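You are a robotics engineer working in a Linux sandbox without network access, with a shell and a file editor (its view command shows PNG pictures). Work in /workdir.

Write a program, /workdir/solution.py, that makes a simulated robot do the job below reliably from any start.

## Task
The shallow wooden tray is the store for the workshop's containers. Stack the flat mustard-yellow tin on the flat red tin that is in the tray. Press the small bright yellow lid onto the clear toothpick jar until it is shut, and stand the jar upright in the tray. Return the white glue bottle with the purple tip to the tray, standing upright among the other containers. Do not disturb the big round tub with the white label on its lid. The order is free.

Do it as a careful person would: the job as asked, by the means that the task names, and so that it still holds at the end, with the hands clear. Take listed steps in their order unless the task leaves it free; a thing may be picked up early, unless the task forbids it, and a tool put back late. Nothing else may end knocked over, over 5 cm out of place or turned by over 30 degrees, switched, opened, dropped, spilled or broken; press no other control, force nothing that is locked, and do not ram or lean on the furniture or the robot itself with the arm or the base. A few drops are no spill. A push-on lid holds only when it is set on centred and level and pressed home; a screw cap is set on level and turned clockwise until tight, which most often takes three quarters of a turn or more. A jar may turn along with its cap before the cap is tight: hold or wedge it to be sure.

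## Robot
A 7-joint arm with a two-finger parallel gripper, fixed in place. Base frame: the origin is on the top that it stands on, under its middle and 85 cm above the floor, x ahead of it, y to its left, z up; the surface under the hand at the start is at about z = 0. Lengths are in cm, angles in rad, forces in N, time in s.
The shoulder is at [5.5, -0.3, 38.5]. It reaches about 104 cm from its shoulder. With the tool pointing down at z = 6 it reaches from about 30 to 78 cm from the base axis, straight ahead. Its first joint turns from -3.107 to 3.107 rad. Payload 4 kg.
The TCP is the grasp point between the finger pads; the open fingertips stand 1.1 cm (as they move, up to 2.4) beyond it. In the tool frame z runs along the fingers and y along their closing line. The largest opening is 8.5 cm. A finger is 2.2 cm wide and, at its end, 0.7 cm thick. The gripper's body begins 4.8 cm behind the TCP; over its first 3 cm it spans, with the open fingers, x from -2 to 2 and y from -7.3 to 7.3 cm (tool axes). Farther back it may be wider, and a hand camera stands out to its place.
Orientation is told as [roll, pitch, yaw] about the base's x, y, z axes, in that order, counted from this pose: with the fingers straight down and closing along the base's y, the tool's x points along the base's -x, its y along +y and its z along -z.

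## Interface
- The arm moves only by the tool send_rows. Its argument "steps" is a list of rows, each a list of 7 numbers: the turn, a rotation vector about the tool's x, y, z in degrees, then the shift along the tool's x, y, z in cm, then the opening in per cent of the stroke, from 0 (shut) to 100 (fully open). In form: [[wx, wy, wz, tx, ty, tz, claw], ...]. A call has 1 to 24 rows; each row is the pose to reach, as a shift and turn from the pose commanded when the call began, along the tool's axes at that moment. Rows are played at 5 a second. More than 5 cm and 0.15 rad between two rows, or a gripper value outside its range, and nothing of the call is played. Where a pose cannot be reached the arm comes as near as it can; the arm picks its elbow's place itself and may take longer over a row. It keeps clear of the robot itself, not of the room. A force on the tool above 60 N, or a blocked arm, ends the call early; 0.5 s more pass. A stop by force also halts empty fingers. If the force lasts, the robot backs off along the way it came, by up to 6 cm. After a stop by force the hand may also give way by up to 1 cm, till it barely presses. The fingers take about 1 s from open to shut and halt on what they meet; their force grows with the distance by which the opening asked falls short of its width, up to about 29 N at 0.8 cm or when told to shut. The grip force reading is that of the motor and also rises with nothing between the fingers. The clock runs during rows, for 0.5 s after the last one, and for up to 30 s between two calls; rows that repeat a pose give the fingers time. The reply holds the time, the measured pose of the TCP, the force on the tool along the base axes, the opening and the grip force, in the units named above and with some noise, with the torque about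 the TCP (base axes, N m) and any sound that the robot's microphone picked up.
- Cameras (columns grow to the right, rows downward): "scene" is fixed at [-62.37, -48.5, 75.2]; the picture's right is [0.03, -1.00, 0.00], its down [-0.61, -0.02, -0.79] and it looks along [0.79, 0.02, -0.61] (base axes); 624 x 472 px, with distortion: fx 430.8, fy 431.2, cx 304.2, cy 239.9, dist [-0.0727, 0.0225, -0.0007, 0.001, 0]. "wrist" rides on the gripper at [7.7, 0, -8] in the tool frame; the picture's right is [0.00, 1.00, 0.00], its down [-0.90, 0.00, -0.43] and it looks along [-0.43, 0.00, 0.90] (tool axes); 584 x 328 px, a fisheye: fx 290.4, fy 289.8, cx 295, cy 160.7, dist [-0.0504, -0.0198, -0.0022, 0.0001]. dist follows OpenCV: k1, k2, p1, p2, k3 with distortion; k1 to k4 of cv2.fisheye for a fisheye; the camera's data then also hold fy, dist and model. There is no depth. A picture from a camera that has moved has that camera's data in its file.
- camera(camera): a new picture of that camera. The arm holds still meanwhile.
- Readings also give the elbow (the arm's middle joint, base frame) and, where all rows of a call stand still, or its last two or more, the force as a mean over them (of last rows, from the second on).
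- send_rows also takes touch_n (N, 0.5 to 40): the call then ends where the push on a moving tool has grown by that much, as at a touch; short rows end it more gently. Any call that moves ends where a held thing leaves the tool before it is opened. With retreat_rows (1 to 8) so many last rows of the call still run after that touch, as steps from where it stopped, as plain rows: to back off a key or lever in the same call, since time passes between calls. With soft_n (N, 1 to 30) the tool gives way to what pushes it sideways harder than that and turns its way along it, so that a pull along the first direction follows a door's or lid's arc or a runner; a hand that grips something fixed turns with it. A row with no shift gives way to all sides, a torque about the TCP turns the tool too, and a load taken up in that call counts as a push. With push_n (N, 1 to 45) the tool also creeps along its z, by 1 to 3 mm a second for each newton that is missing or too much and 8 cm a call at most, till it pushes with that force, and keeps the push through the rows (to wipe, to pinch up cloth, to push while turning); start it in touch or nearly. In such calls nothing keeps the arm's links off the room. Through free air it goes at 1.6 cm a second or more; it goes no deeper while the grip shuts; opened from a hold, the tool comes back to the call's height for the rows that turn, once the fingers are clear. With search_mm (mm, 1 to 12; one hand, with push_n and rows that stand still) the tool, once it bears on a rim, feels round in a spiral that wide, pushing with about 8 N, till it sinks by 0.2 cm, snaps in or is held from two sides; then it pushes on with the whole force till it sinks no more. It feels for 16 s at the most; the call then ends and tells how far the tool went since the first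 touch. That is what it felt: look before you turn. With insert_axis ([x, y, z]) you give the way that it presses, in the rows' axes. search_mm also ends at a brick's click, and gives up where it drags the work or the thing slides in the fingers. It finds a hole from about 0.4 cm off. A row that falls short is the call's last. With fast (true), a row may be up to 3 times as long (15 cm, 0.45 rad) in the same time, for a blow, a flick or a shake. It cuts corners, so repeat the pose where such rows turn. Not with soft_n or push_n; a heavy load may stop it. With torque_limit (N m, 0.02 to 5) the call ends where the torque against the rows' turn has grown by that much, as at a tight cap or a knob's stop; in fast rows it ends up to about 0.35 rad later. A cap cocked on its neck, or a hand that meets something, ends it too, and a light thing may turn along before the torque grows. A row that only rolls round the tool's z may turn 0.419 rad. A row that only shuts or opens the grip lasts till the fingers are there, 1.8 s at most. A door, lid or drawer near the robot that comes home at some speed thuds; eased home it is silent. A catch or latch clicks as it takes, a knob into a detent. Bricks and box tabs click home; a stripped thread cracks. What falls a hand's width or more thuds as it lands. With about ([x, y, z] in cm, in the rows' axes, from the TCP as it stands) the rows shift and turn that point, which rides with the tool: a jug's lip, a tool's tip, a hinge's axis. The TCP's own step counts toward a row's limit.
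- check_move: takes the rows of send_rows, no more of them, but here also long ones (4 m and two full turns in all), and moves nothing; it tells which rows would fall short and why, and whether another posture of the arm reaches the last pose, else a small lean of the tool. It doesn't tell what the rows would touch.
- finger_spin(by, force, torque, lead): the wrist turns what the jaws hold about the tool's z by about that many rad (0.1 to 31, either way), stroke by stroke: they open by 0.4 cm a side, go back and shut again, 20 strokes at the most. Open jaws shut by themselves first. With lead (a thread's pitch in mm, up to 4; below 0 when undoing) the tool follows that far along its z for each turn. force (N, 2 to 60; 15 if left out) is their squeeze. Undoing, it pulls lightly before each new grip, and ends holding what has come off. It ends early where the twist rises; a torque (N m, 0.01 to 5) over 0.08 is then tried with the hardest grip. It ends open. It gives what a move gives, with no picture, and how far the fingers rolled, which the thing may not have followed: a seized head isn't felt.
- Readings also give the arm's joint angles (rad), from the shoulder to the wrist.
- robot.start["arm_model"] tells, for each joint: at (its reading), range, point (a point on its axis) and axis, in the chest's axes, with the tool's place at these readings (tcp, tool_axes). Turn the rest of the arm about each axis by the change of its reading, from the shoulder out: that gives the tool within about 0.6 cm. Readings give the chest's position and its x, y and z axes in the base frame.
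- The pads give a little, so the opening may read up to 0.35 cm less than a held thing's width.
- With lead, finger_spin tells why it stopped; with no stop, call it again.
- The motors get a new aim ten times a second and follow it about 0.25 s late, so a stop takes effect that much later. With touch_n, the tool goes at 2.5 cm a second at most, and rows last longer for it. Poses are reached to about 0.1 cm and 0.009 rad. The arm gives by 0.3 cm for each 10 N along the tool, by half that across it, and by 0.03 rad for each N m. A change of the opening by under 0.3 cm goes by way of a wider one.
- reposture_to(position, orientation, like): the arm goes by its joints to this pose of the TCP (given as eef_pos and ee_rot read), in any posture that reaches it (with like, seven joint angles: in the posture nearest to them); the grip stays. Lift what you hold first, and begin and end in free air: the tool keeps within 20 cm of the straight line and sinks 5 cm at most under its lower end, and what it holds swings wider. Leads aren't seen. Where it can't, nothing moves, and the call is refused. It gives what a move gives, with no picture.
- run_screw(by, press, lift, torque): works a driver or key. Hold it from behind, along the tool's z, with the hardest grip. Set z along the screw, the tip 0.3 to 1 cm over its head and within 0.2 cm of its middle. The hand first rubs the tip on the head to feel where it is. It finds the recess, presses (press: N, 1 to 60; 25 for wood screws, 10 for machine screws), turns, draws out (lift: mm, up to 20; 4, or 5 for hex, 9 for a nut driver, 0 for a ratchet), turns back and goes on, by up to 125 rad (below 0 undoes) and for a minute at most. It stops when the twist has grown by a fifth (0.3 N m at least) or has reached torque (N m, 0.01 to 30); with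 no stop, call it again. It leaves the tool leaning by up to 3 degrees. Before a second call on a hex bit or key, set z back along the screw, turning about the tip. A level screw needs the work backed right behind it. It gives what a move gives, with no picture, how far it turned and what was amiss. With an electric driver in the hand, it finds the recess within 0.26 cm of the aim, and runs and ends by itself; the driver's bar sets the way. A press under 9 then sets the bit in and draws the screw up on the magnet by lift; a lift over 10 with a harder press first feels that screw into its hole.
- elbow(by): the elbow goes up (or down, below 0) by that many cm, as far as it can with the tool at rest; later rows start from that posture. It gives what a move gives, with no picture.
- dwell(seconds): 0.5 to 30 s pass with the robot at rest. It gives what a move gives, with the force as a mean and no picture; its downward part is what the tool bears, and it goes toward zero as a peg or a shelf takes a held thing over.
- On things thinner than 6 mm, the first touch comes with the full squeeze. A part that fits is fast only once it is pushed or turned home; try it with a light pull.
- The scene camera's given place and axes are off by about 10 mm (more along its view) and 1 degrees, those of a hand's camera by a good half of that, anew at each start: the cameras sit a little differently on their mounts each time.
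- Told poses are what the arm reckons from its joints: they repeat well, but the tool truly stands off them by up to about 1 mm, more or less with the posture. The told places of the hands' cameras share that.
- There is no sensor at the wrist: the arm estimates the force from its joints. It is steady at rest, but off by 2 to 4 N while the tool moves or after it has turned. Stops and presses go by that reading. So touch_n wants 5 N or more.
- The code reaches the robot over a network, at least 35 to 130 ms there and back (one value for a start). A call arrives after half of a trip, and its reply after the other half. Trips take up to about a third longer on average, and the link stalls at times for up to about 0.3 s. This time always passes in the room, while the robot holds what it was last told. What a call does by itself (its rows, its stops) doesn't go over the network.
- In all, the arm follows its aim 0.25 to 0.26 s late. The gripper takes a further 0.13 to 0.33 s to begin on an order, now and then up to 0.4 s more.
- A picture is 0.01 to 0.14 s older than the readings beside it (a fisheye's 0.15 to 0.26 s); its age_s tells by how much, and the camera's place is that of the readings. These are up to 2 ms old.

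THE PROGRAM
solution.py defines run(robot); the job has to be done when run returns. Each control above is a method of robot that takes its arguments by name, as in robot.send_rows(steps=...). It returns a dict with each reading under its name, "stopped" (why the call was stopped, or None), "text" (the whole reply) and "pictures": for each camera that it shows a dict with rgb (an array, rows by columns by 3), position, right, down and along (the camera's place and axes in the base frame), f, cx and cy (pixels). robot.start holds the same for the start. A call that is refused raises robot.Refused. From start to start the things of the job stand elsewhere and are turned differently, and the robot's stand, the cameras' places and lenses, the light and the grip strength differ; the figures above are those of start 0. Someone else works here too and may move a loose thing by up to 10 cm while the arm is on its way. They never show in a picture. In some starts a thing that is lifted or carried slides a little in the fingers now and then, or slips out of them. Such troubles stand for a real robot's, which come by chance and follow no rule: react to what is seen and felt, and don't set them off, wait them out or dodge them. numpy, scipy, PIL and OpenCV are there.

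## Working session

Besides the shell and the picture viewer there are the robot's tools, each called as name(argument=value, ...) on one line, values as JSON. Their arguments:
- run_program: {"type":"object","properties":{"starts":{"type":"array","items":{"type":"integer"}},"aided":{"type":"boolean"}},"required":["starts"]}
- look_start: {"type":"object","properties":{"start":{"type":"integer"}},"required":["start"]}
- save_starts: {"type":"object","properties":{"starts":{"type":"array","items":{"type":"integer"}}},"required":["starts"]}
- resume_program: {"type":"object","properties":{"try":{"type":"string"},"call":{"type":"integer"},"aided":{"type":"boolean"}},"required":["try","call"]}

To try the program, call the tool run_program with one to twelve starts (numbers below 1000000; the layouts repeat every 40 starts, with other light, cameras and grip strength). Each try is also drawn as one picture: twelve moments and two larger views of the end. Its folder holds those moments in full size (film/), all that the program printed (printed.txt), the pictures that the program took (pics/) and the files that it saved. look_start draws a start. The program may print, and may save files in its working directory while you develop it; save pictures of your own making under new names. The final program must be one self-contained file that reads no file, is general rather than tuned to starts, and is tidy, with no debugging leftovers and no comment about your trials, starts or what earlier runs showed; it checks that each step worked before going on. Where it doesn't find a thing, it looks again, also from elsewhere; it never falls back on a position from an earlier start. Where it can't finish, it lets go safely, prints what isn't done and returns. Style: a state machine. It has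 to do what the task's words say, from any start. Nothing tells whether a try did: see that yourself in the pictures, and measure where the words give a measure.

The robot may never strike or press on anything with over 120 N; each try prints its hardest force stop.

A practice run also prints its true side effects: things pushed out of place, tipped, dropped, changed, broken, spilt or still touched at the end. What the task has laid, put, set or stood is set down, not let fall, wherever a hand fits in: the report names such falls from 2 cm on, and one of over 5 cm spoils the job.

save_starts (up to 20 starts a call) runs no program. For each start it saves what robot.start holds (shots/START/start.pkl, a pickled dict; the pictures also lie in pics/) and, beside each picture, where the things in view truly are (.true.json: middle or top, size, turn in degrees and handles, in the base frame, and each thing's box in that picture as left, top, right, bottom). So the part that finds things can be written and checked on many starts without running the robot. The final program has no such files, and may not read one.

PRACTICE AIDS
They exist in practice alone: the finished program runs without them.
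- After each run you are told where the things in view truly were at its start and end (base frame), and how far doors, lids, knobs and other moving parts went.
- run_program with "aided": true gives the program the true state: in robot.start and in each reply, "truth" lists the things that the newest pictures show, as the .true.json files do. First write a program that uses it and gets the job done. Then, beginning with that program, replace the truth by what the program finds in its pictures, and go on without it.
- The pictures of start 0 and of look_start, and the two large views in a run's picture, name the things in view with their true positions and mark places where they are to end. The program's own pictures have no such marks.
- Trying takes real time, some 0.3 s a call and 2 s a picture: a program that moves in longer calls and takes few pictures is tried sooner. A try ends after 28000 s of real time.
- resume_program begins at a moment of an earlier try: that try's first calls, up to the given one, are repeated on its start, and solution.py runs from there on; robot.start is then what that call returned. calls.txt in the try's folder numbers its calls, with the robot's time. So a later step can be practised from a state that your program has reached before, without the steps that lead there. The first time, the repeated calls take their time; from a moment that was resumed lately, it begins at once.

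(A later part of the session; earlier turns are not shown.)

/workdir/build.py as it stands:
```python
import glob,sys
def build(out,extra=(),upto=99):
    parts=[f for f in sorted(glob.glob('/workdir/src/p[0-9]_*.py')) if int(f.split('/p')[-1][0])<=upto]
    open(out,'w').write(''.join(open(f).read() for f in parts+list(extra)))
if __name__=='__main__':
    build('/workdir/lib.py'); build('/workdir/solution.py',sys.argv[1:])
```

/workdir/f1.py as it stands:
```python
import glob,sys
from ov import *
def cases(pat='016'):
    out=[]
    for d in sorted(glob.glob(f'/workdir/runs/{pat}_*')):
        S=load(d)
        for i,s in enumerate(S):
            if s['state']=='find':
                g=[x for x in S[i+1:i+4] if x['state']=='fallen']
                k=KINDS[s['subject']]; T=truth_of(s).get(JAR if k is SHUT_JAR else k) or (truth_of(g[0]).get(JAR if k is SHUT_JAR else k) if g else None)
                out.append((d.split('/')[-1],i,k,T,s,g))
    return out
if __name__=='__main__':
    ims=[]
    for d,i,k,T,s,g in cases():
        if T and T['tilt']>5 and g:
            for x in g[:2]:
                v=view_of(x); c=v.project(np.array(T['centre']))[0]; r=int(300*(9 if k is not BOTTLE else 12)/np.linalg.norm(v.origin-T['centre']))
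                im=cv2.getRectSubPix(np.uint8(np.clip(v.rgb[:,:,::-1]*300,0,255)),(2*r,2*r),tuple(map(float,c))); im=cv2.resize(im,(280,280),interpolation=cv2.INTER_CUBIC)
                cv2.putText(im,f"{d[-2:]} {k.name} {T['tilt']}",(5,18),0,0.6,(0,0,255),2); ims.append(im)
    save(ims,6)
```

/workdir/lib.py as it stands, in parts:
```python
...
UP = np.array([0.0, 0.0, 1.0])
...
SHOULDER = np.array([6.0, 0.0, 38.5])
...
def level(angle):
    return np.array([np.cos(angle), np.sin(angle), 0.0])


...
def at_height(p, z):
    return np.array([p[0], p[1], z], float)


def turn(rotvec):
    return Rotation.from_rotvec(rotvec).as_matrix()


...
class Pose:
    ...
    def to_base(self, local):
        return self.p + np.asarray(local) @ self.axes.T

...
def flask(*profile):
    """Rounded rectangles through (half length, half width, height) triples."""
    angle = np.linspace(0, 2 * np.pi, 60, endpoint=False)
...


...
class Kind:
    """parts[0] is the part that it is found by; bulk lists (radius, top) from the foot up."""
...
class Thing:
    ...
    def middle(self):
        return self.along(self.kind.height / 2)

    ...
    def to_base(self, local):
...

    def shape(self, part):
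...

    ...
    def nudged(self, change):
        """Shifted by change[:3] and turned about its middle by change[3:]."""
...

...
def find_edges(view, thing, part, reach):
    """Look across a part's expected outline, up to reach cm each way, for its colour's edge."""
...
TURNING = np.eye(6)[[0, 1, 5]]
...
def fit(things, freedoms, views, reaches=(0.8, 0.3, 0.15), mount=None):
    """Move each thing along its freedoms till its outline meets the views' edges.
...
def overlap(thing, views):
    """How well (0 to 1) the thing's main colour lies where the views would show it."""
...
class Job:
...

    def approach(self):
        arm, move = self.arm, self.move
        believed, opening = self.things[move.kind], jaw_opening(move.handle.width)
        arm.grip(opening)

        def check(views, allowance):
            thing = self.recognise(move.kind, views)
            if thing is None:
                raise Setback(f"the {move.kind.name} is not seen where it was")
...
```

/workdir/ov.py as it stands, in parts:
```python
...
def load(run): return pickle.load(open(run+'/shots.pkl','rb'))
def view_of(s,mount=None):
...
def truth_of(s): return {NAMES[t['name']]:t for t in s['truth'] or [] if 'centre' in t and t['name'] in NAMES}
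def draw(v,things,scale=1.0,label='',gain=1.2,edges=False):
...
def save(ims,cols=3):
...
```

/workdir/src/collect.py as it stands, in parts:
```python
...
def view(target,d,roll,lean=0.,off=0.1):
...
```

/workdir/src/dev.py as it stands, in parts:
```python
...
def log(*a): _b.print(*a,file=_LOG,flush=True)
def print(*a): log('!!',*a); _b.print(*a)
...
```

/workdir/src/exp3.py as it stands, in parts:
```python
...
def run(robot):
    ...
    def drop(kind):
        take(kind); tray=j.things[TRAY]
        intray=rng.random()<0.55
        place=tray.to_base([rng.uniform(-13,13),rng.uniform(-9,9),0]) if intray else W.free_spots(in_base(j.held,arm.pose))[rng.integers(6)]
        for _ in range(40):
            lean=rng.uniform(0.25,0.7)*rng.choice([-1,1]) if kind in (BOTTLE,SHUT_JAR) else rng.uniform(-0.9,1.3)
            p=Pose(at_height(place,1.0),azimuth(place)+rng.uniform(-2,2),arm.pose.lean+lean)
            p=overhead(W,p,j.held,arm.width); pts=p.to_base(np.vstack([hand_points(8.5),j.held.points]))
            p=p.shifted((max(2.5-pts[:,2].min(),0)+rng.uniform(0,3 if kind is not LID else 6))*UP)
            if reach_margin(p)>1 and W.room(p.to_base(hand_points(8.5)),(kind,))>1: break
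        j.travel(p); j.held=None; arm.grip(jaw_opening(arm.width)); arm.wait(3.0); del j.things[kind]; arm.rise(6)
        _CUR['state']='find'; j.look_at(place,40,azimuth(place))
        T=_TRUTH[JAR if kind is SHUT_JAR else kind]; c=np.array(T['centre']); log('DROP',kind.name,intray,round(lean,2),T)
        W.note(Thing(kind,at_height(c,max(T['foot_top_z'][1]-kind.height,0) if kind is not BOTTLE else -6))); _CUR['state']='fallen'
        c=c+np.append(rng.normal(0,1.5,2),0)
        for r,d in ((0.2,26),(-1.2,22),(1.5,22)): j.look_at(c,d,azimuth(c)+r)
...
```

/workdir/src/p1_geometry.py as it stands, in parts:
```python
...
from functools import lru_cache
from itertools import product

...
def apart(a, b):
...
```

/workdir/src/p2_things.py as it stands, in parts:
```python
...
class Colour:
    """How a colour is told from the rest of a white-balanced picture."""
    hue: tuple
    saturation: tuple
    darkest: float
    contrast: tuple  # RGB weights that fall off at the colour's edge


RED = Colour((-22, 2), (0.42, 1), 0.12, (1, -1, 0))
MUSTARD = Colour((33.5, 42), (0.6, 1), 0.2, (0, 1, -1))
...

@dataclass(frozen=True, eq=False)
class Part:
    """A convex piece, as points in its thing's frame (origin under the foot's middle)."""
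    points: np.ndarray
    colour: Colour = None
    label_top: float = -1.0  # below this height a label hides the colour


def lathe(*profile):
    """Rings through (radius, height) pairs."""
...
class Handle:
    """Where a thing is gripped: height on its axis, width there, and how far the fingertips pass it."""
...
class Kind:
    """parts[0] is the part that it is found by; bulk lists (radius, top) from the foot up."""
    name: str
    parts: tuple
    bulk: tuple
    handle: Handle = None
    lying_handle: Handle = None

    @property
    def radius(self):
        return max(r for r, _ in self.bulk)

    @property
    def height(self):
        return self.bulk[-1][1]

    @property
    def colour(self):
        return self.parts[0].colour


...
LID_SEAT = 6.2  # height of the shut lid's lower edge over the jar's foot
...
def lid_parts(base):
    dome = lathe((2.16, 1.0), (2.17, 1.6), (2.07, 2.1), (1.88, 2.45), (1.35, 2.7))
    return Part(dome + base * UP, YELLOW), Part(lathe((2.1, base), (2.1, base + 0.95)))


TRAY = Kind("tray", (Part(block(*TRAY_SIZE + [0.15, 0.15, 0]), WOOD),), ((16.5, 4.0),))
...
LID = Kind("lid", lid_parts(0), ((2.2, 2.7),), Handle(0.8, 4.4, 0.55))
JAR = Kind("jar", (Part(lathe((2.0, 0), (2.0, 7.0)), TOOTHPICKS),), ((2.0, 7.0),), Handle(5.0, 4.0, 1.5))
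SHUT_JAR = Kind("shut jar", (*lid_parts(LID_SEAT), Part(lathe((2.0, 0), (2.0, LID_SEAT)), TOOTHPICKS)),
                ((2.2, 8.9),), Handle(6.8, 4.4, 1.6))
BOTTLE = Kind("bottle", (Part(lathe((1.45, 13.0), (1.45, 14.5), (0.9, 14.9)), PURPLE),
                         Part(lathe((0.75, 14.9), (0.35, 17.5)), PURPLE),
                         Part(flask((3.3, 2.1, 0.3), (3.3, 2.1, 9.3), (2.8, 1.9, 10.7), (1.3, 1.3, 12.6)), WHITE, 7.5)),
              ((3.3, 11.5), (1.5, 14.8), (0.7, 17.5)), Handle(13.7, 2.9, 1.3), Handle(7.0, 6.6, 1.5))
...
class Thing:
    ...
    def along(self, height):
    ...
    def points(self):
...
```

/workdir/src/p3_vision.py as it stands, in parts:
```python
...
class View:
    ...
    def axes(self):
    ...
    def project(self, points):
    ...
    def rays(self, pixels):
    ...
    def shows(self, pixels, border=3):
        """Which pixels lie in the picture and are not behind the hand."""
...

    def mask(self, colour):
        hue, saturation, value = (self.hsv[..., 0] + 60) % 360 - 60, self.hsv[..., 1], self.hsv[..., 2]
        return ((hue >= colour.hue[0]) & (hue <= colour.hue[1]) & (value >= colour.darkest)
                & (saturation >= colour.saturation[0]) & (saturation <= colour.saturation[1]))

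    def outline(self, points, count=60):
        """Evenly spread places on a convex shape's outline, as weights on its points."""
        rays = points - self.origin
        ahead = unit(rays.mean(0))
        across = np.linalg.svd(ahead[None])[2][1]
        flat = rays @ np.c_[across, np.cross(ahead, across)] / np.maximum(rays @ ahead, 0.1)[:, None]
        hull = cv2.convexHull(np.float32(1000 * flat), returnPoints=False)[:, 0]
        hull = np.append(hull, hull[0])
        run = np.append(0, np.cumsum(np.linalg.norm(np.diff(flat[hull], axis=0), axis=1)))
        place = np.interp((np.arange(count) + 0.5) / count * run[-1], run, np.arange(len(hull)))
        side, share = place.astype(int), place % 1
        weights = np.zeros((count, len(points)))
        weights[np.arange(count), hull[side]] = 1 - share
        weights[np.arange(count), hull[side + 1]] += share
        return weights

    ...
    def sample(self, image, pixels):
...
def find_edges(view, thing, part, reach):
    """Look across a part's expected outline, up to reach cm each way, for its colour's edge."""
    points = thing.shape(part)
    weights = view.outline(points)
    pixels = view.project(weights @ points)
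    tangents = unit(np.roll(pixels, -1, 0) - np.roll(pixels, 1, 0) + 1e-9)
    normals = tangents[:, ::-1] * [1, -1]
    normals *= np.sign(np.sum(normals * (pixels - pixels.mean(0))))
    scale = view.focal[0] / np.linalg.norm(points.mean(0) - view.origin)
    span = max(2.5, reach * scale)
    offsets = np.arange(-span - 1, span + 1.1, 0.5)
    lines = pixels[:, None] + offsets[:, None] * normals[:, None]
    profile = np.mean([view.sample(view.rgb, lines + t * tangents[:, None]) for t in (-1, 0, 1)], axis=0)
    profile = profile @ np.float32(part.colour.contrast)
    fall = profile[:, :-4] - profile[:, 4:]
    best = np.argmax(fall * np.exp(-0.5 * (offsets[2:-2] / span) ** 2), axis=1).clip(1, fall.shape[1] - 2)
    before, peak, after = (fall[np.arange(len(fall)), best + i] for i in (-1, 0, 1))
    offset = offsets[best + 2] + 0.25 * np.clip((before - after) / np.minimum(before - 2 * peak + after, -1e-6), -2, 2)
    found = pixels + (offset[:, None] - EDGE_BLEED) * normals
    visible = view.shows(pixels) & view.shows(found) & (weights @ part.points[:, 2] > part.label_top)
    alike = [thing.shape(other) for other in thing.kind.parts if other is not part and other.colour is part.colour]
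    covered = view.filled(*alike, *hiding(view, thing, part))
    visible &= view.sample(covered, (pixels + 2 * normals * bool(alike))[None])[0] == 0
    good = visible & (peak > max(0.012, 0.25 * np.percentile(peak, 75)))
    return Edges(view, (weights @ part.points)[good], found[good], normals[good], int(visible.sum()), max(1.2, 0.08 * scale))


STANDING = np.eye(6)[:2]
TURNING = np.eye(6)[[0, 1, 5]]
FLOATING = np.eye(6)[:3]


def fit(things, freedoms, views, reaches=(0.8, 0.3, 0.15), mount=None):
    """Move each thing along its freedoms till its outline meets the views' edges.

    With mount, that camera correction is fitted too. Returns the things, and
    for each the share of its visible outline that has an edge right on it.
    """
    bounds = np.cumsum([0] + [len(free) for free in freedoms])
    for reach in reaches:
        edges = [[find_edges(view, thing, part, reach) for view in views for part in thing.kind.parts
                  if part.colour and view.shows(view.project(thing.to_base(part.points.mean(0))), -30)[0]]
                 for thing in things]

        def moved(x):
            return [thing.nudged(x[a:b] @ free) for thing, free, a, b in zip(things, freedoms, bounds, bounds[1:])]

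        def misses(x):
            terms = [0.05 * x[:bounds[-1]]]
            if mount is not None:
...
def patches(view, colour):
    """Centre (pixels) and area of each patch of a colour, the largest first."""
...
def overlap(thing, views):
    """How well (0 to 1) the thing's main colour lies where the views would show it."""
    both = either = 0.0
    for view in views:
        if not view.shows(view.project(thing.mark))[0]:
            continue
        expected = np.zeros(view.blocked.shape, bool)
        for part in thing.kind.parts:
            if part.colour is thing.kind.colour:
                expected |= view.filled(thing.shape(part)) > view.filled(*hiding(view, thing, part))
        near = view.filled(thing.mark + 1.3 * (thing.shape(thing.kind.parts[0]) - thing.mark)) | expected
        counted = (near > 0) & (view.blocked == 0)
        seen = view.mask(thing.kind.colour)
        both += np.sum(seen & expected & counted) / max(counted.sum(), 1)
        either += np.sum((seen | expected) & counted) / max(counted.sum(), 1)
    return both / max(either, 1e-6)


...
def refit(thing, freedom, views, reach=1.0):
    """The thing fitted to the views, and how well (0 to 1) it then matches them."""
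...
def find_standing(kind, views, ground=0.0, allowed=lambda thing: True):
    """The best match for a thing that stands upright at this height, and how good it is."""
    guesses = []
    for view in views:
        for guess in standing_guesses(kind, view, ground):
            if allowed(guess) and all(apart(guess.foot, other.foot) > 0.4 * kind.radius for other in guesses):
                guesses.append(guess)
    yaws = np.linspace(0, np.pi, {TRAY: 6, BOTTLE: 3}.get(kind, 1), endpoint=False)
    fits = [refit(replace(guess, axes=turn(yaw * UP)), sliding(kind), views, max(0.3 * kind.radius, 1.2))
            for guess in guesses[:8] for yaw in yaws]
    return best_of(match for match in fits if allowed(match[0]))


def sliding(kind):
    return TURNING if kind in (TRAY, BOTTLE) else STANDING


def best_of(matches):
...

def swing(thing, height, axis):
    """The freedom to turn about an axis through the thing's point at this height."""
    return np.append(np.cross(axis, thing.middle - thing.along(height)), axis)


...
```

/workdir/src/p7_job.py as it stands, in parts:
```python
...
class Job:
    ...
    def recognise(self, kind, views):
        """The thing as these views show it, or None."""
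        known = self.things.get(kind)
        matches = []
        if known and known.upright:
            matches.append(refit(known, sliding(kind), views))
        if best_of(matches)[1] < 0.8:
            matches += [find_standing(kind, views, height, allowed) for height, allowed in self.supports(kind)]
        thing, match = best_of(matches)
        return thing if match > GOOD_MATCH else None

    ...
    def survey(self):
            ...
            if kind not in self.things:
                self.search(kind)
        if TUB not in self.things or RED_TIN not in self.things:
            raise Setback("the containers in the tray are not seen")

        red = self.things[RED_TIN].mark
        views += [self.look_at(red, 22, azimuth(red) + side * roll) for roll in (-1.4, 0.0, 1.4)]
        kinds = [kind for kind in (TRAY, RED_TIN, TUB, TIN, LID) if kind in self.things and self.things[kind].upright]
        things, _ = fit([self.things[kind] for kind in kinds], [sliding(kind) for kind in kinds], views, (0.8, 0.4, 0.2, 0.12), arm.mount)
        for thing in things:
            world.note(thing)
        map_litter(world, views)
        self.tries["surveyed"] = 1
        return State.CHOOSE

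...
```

View /workdir/v/sheet.png

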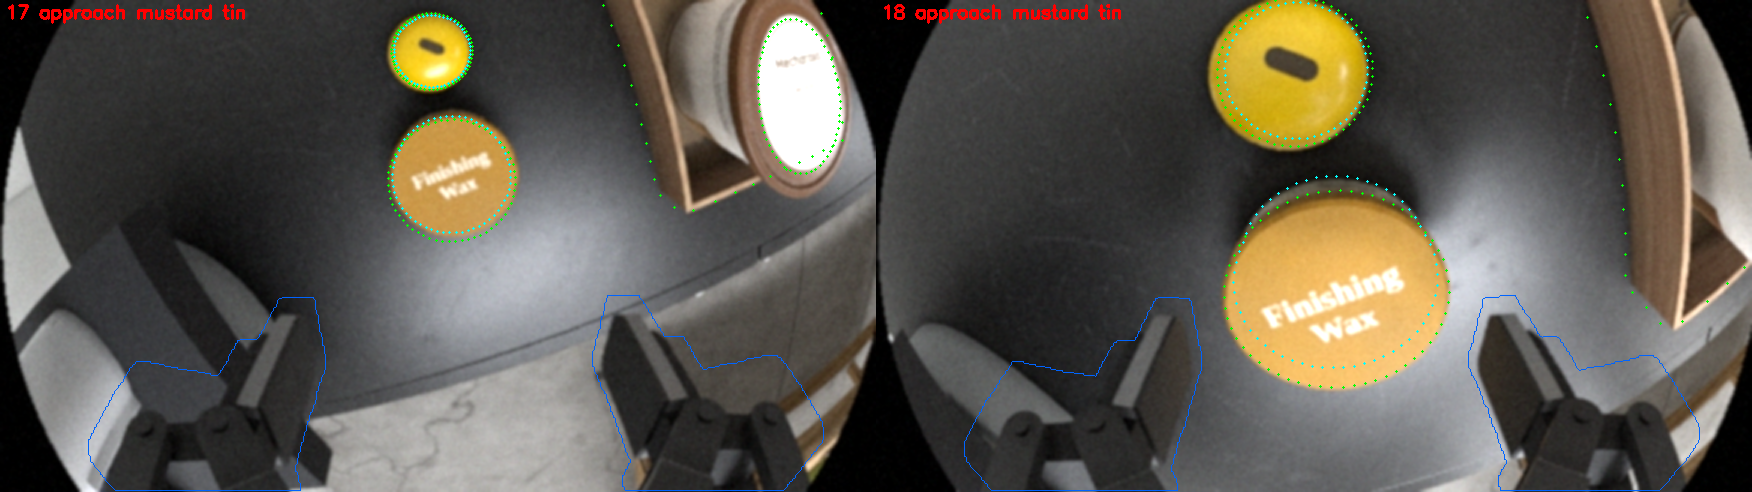

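```bash
cd /workdir && cp -r src src_v1 && python - <<'EOF'
import re
p='src/p2_things.py'; s=open(p).read()
s=s.replace('''    darkest: float
''','''    value: tuple
''')
a=s.index('RED = Colour'); b=s.index('@dataclass(frozen=True, eq=False)\nclass Part')
s=s[:a]+'''ANY_HUE = (-60, 300)
RED = Colour((-22, 2), (0.42, 1), (0.12, 2), (1, -1, 0))
MUSTARD = Colour((33.5, 42), (0.6, 1), (0.2, 2), (0, 1, -1))
YELLOW = Colour((43, 58), (0.6, 1), (0.2, 2), (0, 1, -1))
PURPLE = Colour((250, 295), (0.35, 1), (0.08, 2), (0, -1, 1))
WOOD = Colour((12, 42), (0.25, 0.72), (0.12, 2), (1, 0, -1))
TOOTHPICKS = Colour((15, 48), (0.16, 0.7), (0.12, 2), (0.33, 0.33, 0.33))
GLASS = Colour(ANY_HUE, (0, 0.4), (0.2, 0.7), (-0.5, 0, 1))
WHITE = Colour(ANY_HUE, (0, 0.2), (0.45, 2), (0, 0, 1))
BLACK = Colour(ANY_HUE, (0, 1), (0, 0.1), (-0.5, -0.5, 0))


'''+s[b:]
s=s.replace("    label_top: float = -1.0  # below this height a label hides the colour\n","""    label: tuple = (-1, -1)  # between these heights a label hides the colour

    def plain(self, points):
        return (points[:, 2] < self.label[0]) | (points[:, 2] > self.label[1])
""")
s=s.replace("Part(lathe((2.1, base), (2.1, base + 0.95)))","Part(lathe((2.1, base), (2.1, base + 0.95)), BLACK)")
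s=s.replace("Part(lathe((2.0, 0), (2.0, LID_SEAT)), TOOTHPICKS)","Part(lathe((2.0, 0), (2.0, LID_SEAT)), GLASS)")
s=s.replace("WHITE, 7.5)","WHITE, (1.0, 8.4))")
s=s.replace('''    @property
    def mark(self):''','''    @property
    def telling_parts(self):
        """The parts whose colour tells where it is; black counts only when it is turned up to the light."""
        return [part for part in self.kind.parts if part.colour and (part.colour is not BLACK or self.tilt > 1.0)]

    @property
    def mark(self):''')
open(p,'w').write(s)

p='src/p3_vision.py'; s=open(p).read()
a=s.index('    def mask(self'); b=s.index('    def outline(self')
s=s[:a]+'''    def mask(self, colour, glare=0.0):
        """Where the colour is; glare is the share of its saturation that may be washed out."""
        hue, saturation, value = (self.hsv[..., 0] + 60) % 360 - 60, self.hsv[..., 1], self.hsv[..., 2]
        return ((hue >= colour.hue[0]) & (hue <= colour.hue[1]) & (value >= colour.value[0]) & (value <= colour.value[1])
                & (saturation >= (1 - glare) * colour.saturation[0]) & (saturation <= colour.saturation[1]))

'''+s[b:]
s=s.replace("(weights @ part.points[:, 2] > part.label_top)","part.plain(weights @ part.points)")
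s=s.replace('''for part in thing.kind.parts
                  if part.colour and view.shows(''','''for part in thing.telling_parts
                  if view.shows(''')
s=s.replace('''        seen = view.mask(thing.kind.colour)
        both += np.sum(seen & expected & counted) / max(counted.sum(), 1)
        either += np.sum((seen | expected) & counted) / max(counted.sum(), 1)''','''        both += np.sum(view.mask(thing.kind.colour, 0.35) & expected & counted) / max(counted.sum(), 1)
        either += np.sum((view.mask(thing.kind.colour) | expected) & counted) / max(counted.sum(), 1)''')
open(p,'w').write(s)
EOF
python build.py src/dev.py && cat > t10.py <<'EOF'
from f1 import *
C=[c for c in cases() if c[2] is BOTTLE and c[3]['tilt']>5]
FREE=np.eye(6); ims=[]
for d,i,k,T,s,g in C:
    V=[view_of(x) for x in g]; best=[]
    for az in np.radians(np.arange(0,360,20)):
        t=np.radians(T['tilt']); ax=turn(az*UP)@turn([t,0,0])
        th=Thing(BOTTLE,np.array(T['centre'])-8.75*ax[:,2],ax); best.append(refit(th,FREE,V,1.2))
    th,m=best_of(best); print(th.middle,T['centre'],np.degrees(th.tilt),m)
    for v in V[:2]:
        im=draw(v,[th],4,edges=True,gain=1.0); c=v.project(th.middle)[0]*4
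        ims.append(cv2.getRectSubPix(im,(900,900),tuple(map(float,c)))[::1,::1])
save([cv2.resize(i,(800,800),interpolation=cv2.INTER_AREA) for i in ims[1:3]],2)
for d,i,k,T,s,g in cases():
    if k is LID and T['tilt']>170:
        for x in [s]+g:
            v=view_of(x); px=np.int32(v.project(np.array(T['centre'])+[0,0,1.3])[0]); print(d,v.hsv[px[1],px[0]],np.percentile(v.hsv[100:200,150:450,2],[2,10,50]))
EOF
python t10.py
```

```text
[ 34.7  -16.96   4.49] [34.4, -16.7, 4.1] 76.7688537714936 0.6858638743455497
[  9.95 -72.79   2.52] [10.0, -72.7, 2.1] 93.41423252133477 0.7333333333333333
016_start47 [270.64   0.01   0.07] [0.08 0.18 0.48]
016_start47 [25.23  0.06  0.06] [0.05 0.2  0.46]
016_start50 [216.47   0.05   0.06] [0.05 0.12 0.16]
016_start50 [291.27   0.07   0.05] [0.04 0.12 0.43]
016_start50 [25.39  0.58  0.39] [0.12 0.13 0.4 ]
016_start50 [240.65   0.02   0.12] [0.05 0.2  0.43]
```

View /workdir/v/sheet.png

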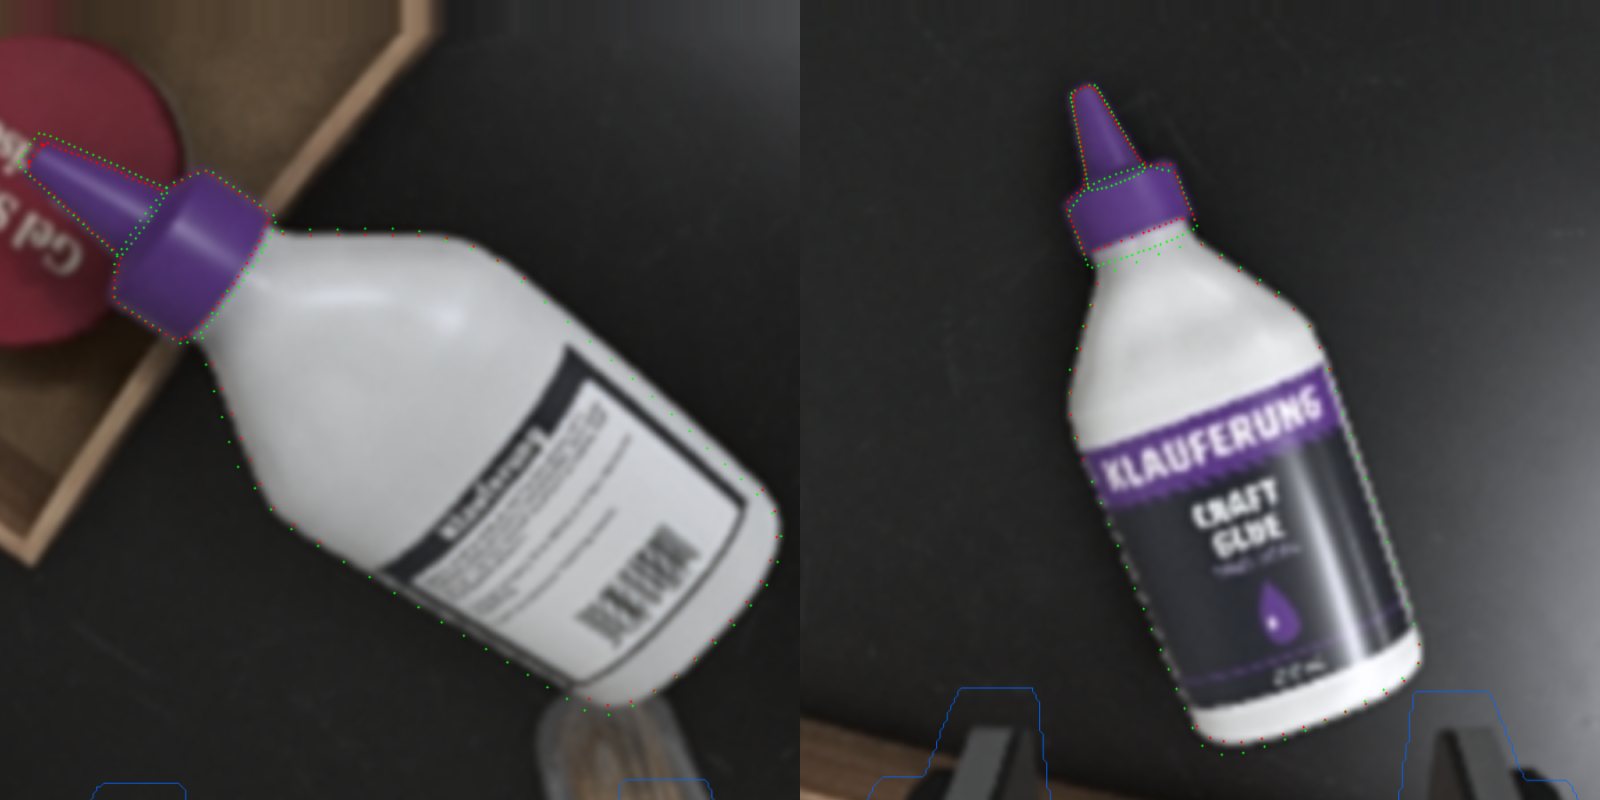

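```bash
cd /workdir && cat > t11.py <<'EOF'
from f1 import *
import lib
def mk(x):
    rc,c0,c1,rn0,rn1,top,a,b,z0,z1,a2,b2,z2,rk,z3=x
    return Kind("bottle",(Part(lathe((rc,c0),(rc,c1)),PURPLE),Part(lathe((rn0,c1),(rn1,top)),PURPLE),
        Part(flask((a-.3,b-.3,z0),(a,b,z0+.4),(a,b,z1),(a2,b2,z2),(rk,rk,z3)),WHITE,(1.0,8.4))),BOTTLE.bulk)
x=np.array([1.5,13.1,14.6,.75,.35,17.5,3.3,2.1,0.0,9.3,2.8,1.9,10.7,1.3,12.6]); x0=x.copy()
data=[]
for d,i,k,T,s,g in cases():
    if k is BOTTLE and T['tilt']>5:
        V=[view_of(q) for q in g]; best=[]
        for az in np.radians(np.arange(0,360,20)):
            ax=turn(az*UP)@turn([np.radians(T['tilt']),0,0]); best.append(refit(Thing(BOTTLE,np.array(T['centre'])-8.75*ax[:,2],ax),np.eye(6),V,1.2))
        data.append([best_of(best)[0],V,np.eye(6),T['centre']])
for d in sorted(glob.glob('runs/015_*'))[:12]:
    S=load(d); g=[s for s in S if s['subject']=='bottle' and s['state']=='inspect' and s['things'].get('bottle') and truth_of(s).get(BOTTLE,{}).get('tilt')==0][-2:]
    if len(g)==2:
        T=truth_of(g[0])[BOTTLE]; V=[view_of(q) for q in g]; t=Thing(BOTTLE,at_height(T['centre'],T['foot_top_z'][0]),turn(np.radians(T['yaw'])*UP)); data.append([refit(t,TURNING,V)[0],V,TURNING,None])
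    g=[s for s in S if s['subject']=='bottle' and s['state']=='approach'][:2]; T=truth_of(g[0])[BOTTLE]; V=[view_of(q) for q in g]
    t=Thing(BOTTLE,at_height(T['centre'],T['foot_top_z'][0]),turn(np.radians(T['yaw'])*UP)); data.append([refit(t,TURNING,V)[0],V,TURNING,None])
print(len(data),np.mean([refit(t,f,V,.3)[1] for t,V,f,c in data]))
for it in range(4):
    K=mk(x); E=[]
    for D in data:
        D[0]=t=replace(D[0],kind=K); es=[]
        for v in D[1]:
            for pi,p in enumerate(K.parts):
                e=find_edges(v,t,p,.3); w=v.outline(t.shape(p)); idx=[np.argmin(np.linalg.norm(w@p.points-q,axis=1)) for q in e.places]
                es.append((e,pi,w[idx]))
        E.append(es)
    B=np.cumsum([len(x)]+[len(D[2]) for D in data])
    def res(y):
        K=mk(y[:len(x)]); out=[(y[:len(x)]-x0)*3]
        for D,es,a,b in zip(data,E,B,B[1:]):
            t=D[0].nudged(y[a:b]@D[2])
            if D[3]: out.append([(t.middle[2]-D[3][2])*20])
            for e,pi,w in es:
                if len(w): out.append(np.sum((e.view.project(t.to_base(w@K.parts[pi].points))-e.pixels)*e.normals,1)/e.slack*(3 if D[3] else 1))
        return np.concatenate(out)
    y=least_squares(res,np.append(x,np.zeros(B[-1]-len(x))),loss='cauchy',max_nfev=8).x; x=y[:len(x)]
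    for D,a,b in zip(data,B,B[1:]): D[0]=D[0].nudged(y[a:b]@D[2])
    print(x)
K=mk(x); print(np.array([refit(replace(t,kind=K),f,V,.3)[1] for t,V,f,c in data]))
EOF
python t11.py
```

```text
25 0.7973379743570154
[ 1.43 13.48 14.9   0.78  0.31 17.59  3.29  2.09  0.07  9.47  2.82  1.9  10.57  1.34 12.72]
[ 1.42 13.59 15.    0.78  0.3  17.68  3.28  2.08  0.09  9.6   3.02  1.91 10.36  1.17 13.03]
[ 1.42 13.59 15.01  0.78  0.3  17.68  3.28  2.08  0.09  9.57  3.07  1.89 10.31  1.03 13.23]
[ 1.42 13.59 15.01  0.78  0.3  17.68  3.28  2.08  0.09  9.54  3.1   1.89 10.26  0.84 13.55]
[0.97 0.94 0.91 0.92 0.89 0.9  0.92 0.99 0.97 0.99 0.94 1.   1.   1.   0.92 0.94 0.98 0.93 1.   0.97 0.78 0.87 0.94 0.89 1.  ]
```

```bash
cd /workdir && python - <<'EOF'
p='src/p2_things.py'; s=open(p).read()
a=s.index('BOTTLE = Kind('); b=s.index('@dataclass(frozen=True, eq=False)\nclass Thing')
s=s[:a]+'''BOTTLE = Kind("bottle", (Part(lathe((1.44, 13.55), (1.44, 14.95)), PURPLE),
                         Part(lathe((0.78, 14.95), (0.3, 17.6)), PURPLE),
                         Part(flask((3.0, 1.8, 0.05), (3.29, 2.09, 0.45), (3.29, 2.09, 9.55), (3.08, 1.9, 10.3),
                                    (1.05, 1.05, 13.2)), WHITE, label=(1.0, 8.4))),
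              ((3.3, 11.5), (1.6, 15.0), (0.7, 17.5)), Handle(14.1, 2.9, 1.6), waists=(6.5, 8.5, 4.5, 2.5))


'''+s[b:]
s=s.replace('''    """parts[0] is the part that it is found by; bulk lists (radius, top) from the foot up."""''','''    """parts[0] is the part that it is found by, parts[-1] its body; bulk lists (radius, top) from the foot up.

    waists are heights at which its body can be gripped when it lies.
    """''')
s=s.replace("    lying_handle: Handle = None\n","    waists: tuple = ()\n")
s=s.replace("((2.2, 8.9),), Handle(6.8, 4.4, 1.6))","((2.2, 8.9),), Handle(6.8, 4.4, 1.6), waists=(4.0, 2.0))")
open(p,'w').write(s)

p='src/p1_geometry.py'; s=open(p).read()
s=s.replace("from itertools import product","from itertools import combinations, product")
open(p,'w').write(s)

p='src/p3_vision.py'; s=open(p).read()
s=s.replace('''FLOATING = np.eye(6)[:3]
''','''FLOATING = np.eye(6)[:3]
TUMBLING = np.diag([1, 1, 1, 0.3, 0.3, 0.3])
''')
s=s.replace('''def sliding(kind):
    return TURNING if kind in (TRAY, BOTTLE) else STANDING
''','''def sliding(thing):
    """The ways in which the thing can move on its support and look different."""
    return STANDING if thing.upright and thing.kind not in (TRAY, BOTTLE) else TURNING
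''').replace("sliding(kind), views, max","sliding(guess), views, max")
s=s.replace('''def swing(thing, height, axis):''','''def crossings(views, colour):
    """Places where the sight lines to patches of this colour meet, or else come down to a lying thing's height."""
    lines = [[(view.origin, view.rays(centre)[0]) for centre, _ in patches(view, colour)[:3]] for view in views]
    places = []
    for first, second in combinations(lines, 2):
        for (a, u), (b, v) in product(first, second):
            s, t = np.linalg.lstsq(np.c_[u, -v], b - a, rcond=None)[0]
            if np.linalg.norm(a + s * u - b - t * v) < 1.5 and -1 < a[2] + s * u[2] < 17:
                places.append((a + s * u + b + t * v) / 2)
    places += [a + u * (2.3 - a[2]) / u[2] for found in lines for a, u in found[:1] if u[2] < -0.3]
    return [place for i, place in enumerate(places) if all(np.linalg.norm(place - other) > 0.8 for other in places[:i])]


def attitudes(kind):
    tilts, count = ((0.4, 0.7, 0.95, 1.15, 1.35, 1.57, 1.8), 48) if kind.height > 5 else ((0, 0.5, 1.0, 1.57, 2.0, 2.6, 3.14), 12)
    return np.array([turn(2 * np.pi * i / count * UP) @ turn([tilt, 0, 0]) for tilt in tilts for i in range(count)])


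def colour_hits(kind, feet, axes, views):
    """For many poses at once: how much of each part lies on its own colour."""
    score = np.zeros(len(feet))
    for view, part in product(views, [part for part in kind.parts if part.colour]):
        probes = part.points[part.plain(part.points)][::5]
        probes = 0.8 * probes + 0.2 * part.points.mean(0)
        pixels = view.project((feet[:, None] + probes @ axes.transpose(0, 2, 1)).reshape(-1, 3))
        hits = view.sample(np.float32(view.mask(part.colour, 0.2)), pixels.reshape(len(feet), -1, 2))
        score += (hits * view.shows(pixels).reshape(hits.shape)).mean(1) * (0.3 if part.colour is GLASS else 1.0)
    return score


def find_fallen(kind, views, near):
    """The best match for a thing in any attitude near this place, and how good it is."""
    turns = attitudes(kind)
    guesses = []
    for part in kind.parts[:2] if kind is LID else kind.parts[:1]:
        for place in crossings(views, part.colour):
            feet = place - turns @ part.points.mean(0)
            scores = colour_hits(kind, feet, turns, views) if apart(place, near) < 20 else []
            guesses += [(score, Thing(kind, foot, axes)) for score, foot, axes in zip(scores, feet, turns)]
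    chosen = []
    for _, guess in sorted(guesses, key=lambda guess: -guess[0])[:300]:
        if len(chosen) < 10 and guess.points[:, 2].min() > -1.5 and all(
                guess.axis @ other.axis < 0.96 or apart(guess.mark, other.mark) > 2 for other in chosen):
            chosen.append(guess)
    matches = [refit(guess, TUMBLING, views, 1.2) for guess in chosen]
    thing, match = best_of(match for match in matches if match[0].points[:, 2].min() > -0.8)
    return refit(thing, TUMBLING, views, 0.5) if thing else (None, 0.0)


def swing(thing, height, axis):''')
open(p,'w').write(s)
p='src/p7_job.py'; s=open(p).read()
s=s.replace("refit(known, sliding(kind), views)","refit(known, sliding(known), views)").replace("[sliding(kind) for kind in kinds]","[sliding(self.things[kind]) for kind in kinds]")
open(p,'w').write(s)
EOF
python build.py src/dev.py && cat > t12.py <<'EOF'
from f1 import *
import time
C=cases(sys.argv[1] if len(sys.argv)>1 else '016'); S=load('runs/015_start73')
C.append(('73',0,BOTTLE,truth_of(S[36])[BOTTLE],S[35],[S[36],S[40]]))
ims=[]
for d,i,k,T,s,g in C:
    if not g: continue
    for V in ([view_of(x) for x in [s]+g[:2]],[view_of(x) for x in g[:2]]):
        t0=time.time(); th,m=find_fallen(k,V,np.array(T['centre'])+3)
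        c=None if th is None else th.along(3.5 if k is SHUT_JAR else k.height/2)-T['centre']
        if T['tilt']>5 or th is None or np.linalg.norm(c)>.5 or th.tilt>.15: print(d[-2:],k.name,len(V),T['tilt'],'->',None if th is None else round(np.degrees(th.tilt)),c,round(m,2),'stand',round(max(find_standing(k,V,h)[1] for h in (0,.4)),2),f'{time.time()-t0:.1f}s')
EOF
python t12.py
```

```text
41 lid 3 0 -> 40 [ 0.05 -0.12  0.46] 0.98 stand 0.52 1.4s
41 lid 2 0 -> 39 [ 0.07 -0.11  0.37] 0.99 stand 0.55 1.0s
41 bottle 2 0 -> 12 [ 1.08 -0.61  0.37] 0.6 stand 0.85 2.0s
41 bottle 1 0 -> 13 [-0.06 -1.41  0.14] 0.64 stand 0.92 1.1s
42 shut jar 3 88 -> 89 [ 0.19 -0.06 -0.17] 0.83 stand 0.07 2.3s
42 shut jar 2 88 -> 89 [ 0.19 -0.06 -0.16] 0.84 stand 0.04 1.5s
47 lid 2 180 -> None None 0.0 stand 0.0 0.0s
47 lid 1 180 -> None None 0.0 stand 0.0 0.0s
48 lid 3 0 -> 10 [-0.09  0.16 -0.04] 1.0 stand 0.91 1.3s
48 lid 2 0 -> 15 [-0.09  0.17 -0.1 ] 1.0 stand 0.97 1.0s
49 shut jar 3 66 -> 66 [-0.03 -0.12  0.01] 0.83 stand 0.11 2.3s
49 shut jar 2 66 -> 66 [-0.04 -0.1   0.  ] 0.82 stand 0.11 1.6s
50 lid 3 180 -> 81 [-1.4  18.45  0.2 ] 0.0 stand 0.0 1.0s
50 lid 2 180 -> 67 [-5.28 16.38  0.59] 0.0 stand 0.0 0.7s
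52 lid 2 0 -> 19 [ 0.16 -0.05  0.14] 1.0 stand 0.99 1.0s
52 lid 1 0 -> 21 [ 0.17 -0.06 -0.02] 1.0 stand 1.0 0.6s
54 lid 3 109 -> 108 [ 0.07 -0.22  0.02] 0.81 stand 0.16 1.7s
54 lid 2 109 -> 108 [ 0.08 -0.23  0.03] 0.8 stand 0.13 1.1s
54 bottle 3 75 -> 75 [ 0.03 -0.08  0.16] 0.93 stand 0.05 4.2s
54 bottle 2 75 -> 75 [ 0.04 -0.06  0.14] 0.97 stand 0.04 2.4s
56 shut jar 3 88 -> 89 [ 0.18  0.03 -0.06] 0.87 stand 0.07 2.4s
56 shut jar 2 88 -> 89 [ 0.18  0.04 -0.07] 0.85 stand 0.06 1.6s
58 lid 3 0 -> 20 [-0.17  0.   -0.02] 0.99 stand 0.85 1.3s
58 lid 2 0 -> 20 [-0.15  0.02 -0.12] 1.0 stand 0.94 0.9s
58 mustard tin 3 35 -> 35 [-0.17 -0.02  0.15] 0.99 stand 0.28 1.0s
58 mustard tin 2 35 -> 35 [-0.16 -0.01  0.1 ] 1.0 stand 0.27 0.7s
58 bottle 3 90 -> 90 [-0.13  0.04  0.07] 0.94 stand 0.07 5.0s
58 bottle 2 90 -> 90 [-0.12  0.05  0.09] 0.94 stand 0.04 3.1s
73 bottle 3 90 -> 90 [ 0.16  0.04 -0.1 ] 0.49 stand 0.0 2.1s
73 bottle 2 90 -> 90 [ 0.17  0.04 -0.05] 0.38 stand 0.0 1.4s
```

```bash
cd /workdir && cat > t13.py <<'EOF'
from f1 import *
ims=[]
for d,i,k,T,s,g in cases():
    if k is LID and d[-2:] in ('41','47'):
        V=[view_of(x) for x in [s]+g]
        th=Thing(LID,at_height(T['centre'],.4)) if T['tilt']==0 else Thing(LID,at_height(T['centre'],3.1),turn([np.pi,0,0]))
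        th,m=refit(th,STANDING,V); print(th.foot,m,overlap(th,V),fit([th],[STANDING],V,[.12])[1])
        for v in V:
            c=v.project(th.middle)[0]*6
            ims.append(cv2.getRectSubPix(draw(v,[th],6,edges=True,gain=1.5),(500,500),tuple(map(float,c))))
save(ims,3)
EOF
python t13.py
```

```text
[ 18.04 -50.99   0.4 ] 0.4583333333333333 0.7481331856983531 [np.float64(0.475)]
[ 41.71 -30.66   3.1 ] 0.0 0.0 [np.float64(0.8491620111731844)]
```

View /workdir/v/sheet.png

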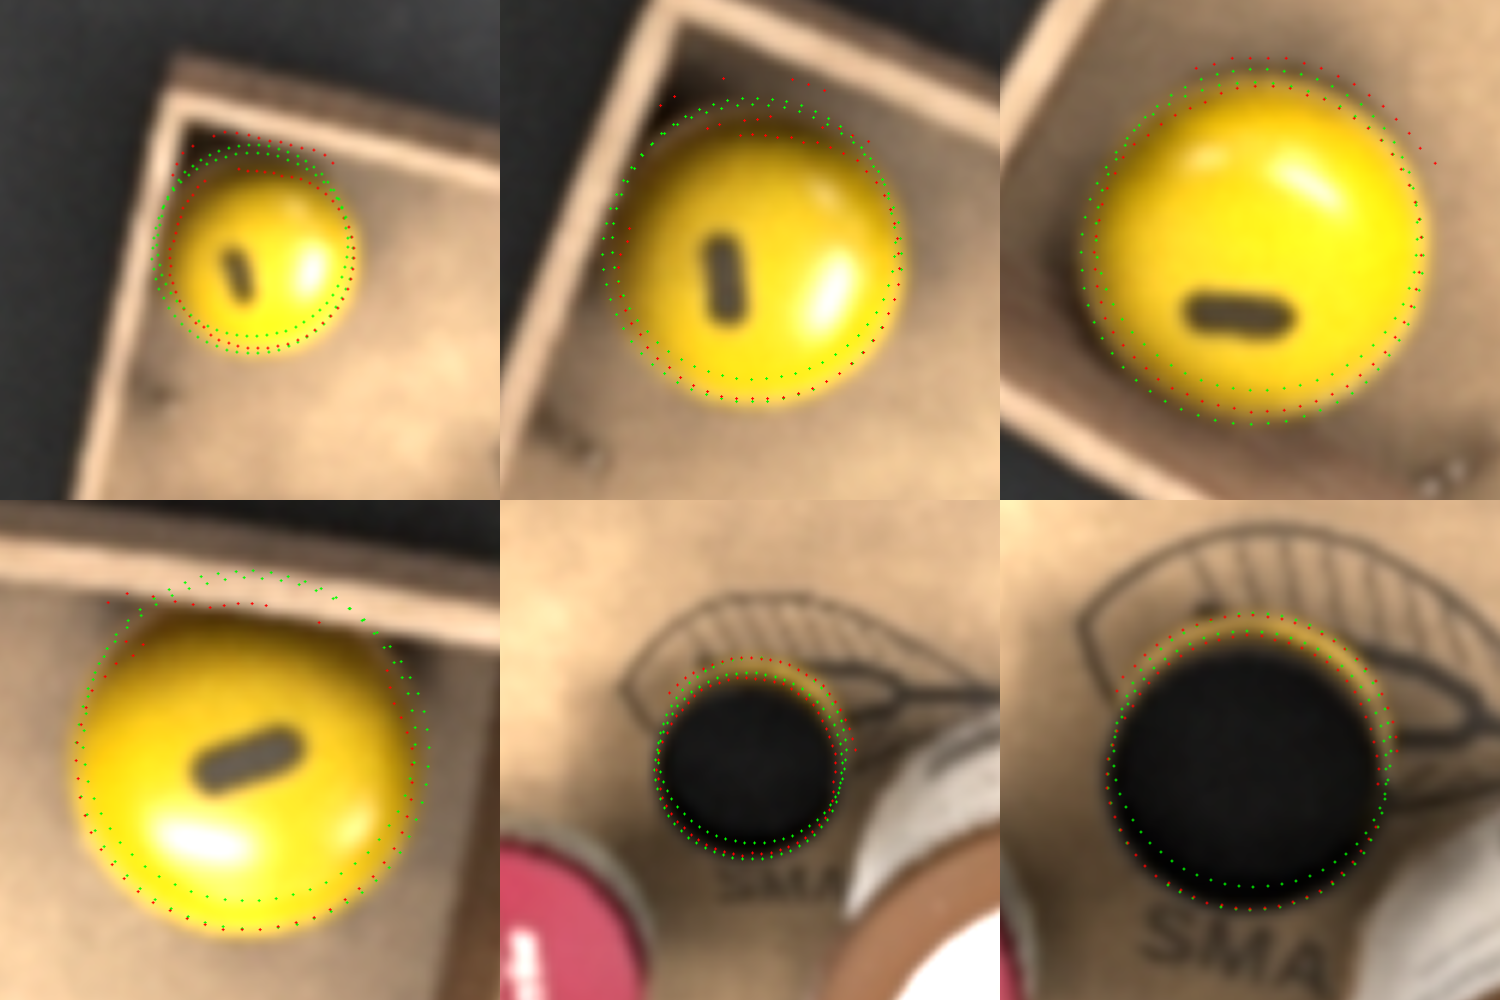

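```bash
cd /workdir && python - <<'EOF'
import re,glob,numpy as np
for d in sorted(glob.glob('runs/015_*')+glob.glob('runs/011_*')):
    Q=np.array([list(map(float,m.split())) for m in re.findall(r' q\[([^]]*)\]',open(d+'/log.txt').read())])
    if len(Q): print(d[-2:],np.abs(Q[:,[2,4,6]]).max(0),Q[-1,[2,4]],end=' | ')
print(); print(open('start0/pics/000_wrist.json').read()[:50])
import pickle
s=pickle.load(open(glob.glob('shots/*/start.pkl')[0],'rb')); print([j['range'] for j in s['arm_model']['joints']] if isinstance(s['arm_model'],dict) and 'joints' in s['arm_model'] else str(s['arm_model'])[:900]); print(s['elbow'],s.keys())
EOF
```

```text
40 [0.66 0.56 1.61] [ 0.14 -0.09] | 41 [0.71 0.56 1.36] [ 0.3  -0.17] | 43 [0.63 0.63 1.52] [ 0.1  -0.06] | 44 [0.89 0.73 2.09] [-0.58  0.35] | 46 [0.18 0.1  1.63] [ 0.18 -0.1 ] | 47 [0.84 0.65 2.21] [-0.13  0.07] | 48 [0.69 0.56 1.53] [-0.44  0.29] | 49 [0.67 0.52 1.46] [-0.18  0.1 ] | 50 [1.23 1.37 2.41] [-1.07  0.67] | 51 [0.89 0.71 1.85] [-0.3   0.17] | 52 [0.76 0.61 1.98] [-0.34  0.19] | 54 [0.53 0.45 2.36] [ 0.12 -0.07] | 55 [0.68 0.56 1.8 ] [ 0.15 -0.1 ] | 56 [0.48 0.6  2.15] [-0.08  0.04] | 57 [0.61 0.78 2.18] [-0.04  0.03] | 58 [0.71 0.57 1.57] [-0.34  0.22] | 59 [0.69 0.57 1.53] [-0.28  0.18] | 60 [0.87 0.72 2.19] [ 0.16 -0.09] | 67 [0.92 0.73 2.  ] [-0.23  0.13] | 68 [0.87 0.69 1.92] [-0.14  0.08] | 73 [1.08 0.74 1.72] [-0.8   0.47] | 78 [0.6  0.48 1.82] [-0.22  0.14] | 80 [0.61 0.5  2.21] [ 0.43 -0.28] | 86 [0.57 0.65 2.24] [ 0.03 -0.02] | 
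{"position": [17.77, -38.24, 42.77], "right": [0.0
{'at': [-1.24617, 0.41626, 0.1672, 1.74393, -0.08221, 0.98803, -1.69716], 'range': [[-3.05433, 3.05433], [-2.19911, 2.19911], [-3.05433, 3.05433], [0.03491, 2.53073], [-3.05433, 3.05433], [-2.04204, 2.04204], [-3.05433, 3.05433]], 'point': [[6.0, 0.0, -12.83], [5.49, -0.17, 0.0], [7.6, -8.44, 19.24], [10.94, -16.39, 38.44], [13.77, -33.55, 26.93], [14.91, -42.32, 21.1], [14.95, -42.31, 4.35]], 'axis': [[0.0, 0.0, 1.0], [0.9478, 0.319, 0.0], [-0.129, 0.3832, -0.9146], [0.9831, 0.1702, -0.0673], [-0.1057, 0.8282, 0.5504], [0.9921, 0.1258, 0.0013], [-0.0012, -0.0002, 1.0]], 'slides': [False, False, False, False, False, False, False], 'tcp': [14.96, -42.31, -9.85], 'tool_axes': [[-1.0, 0.0002, -0.0012], [0.0002, 1.0, 0.0002], [0.0012, 0.0002, -1.0]]}
[10.9, -16.39, 76.88] dict_keys(['stopped', 'text', 'clock', 'eef_pos', 'ee_rot', 'ft_force', 'ft_torque', 'gripper_width', 'finger_force', 'joint angles', 'elbow', 'chest position', 'chest axes', 'pictures', 'arm_model'])
```

```bash
cd /workdir && python - <<'EOF'
import re,glob,numpy as np
from ov import *
for d in sorted(glob.glob('runs/015_*')+glob.glob('runs/011_*')+['runs/016_start56']):
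    Q=np.array([list(map(float,m.split())) for m in re.findall(r' q\[([^]]*)\]',open(d+'/log.txt').read())])
    S=load(d); T=[t for s in S for t in s['truth'] or [] if t['name']=='parts tray' and 'centre' in t][0]
    n=level(np.radians(T['yaw']+90)); E=SHOULDER+42.1*np.c_[np.sin(Q[:,1])*np.cos(Q[:,0]),np.sin(Q[:,1])*np.sin(Q[:,0]),np.cos(Q[:,1])]
    g=32-(E-T['centre'])@n
    print(d[-2:],round(g.min(),1),round(E[:,2].min()),end=' | ')
EOF
```

```text
40 16.3 43 | 41 21.9 48 | 43 13.6 48 | 44 20.9 46 | 46 32.3 74 | 47 22.2 46 | 48 23.2 44 | 49 21.1 47 | 50 12.8 48 | 51 14.2 46 | 52 22.4 46 | 54 22.9 46 | 55 23.5 43 | 56 20.8 44 | 57 18.9 45 | 58 23.5 44 | 59 18.0 48 | 60 22.8 46 | 67 21.1 46 | 68 22.2 46 | 73 21.9 46 | 78 23.5 42 | 80 18.8 43 | 86 18.6 44 | 56 5.7 46 | 
```

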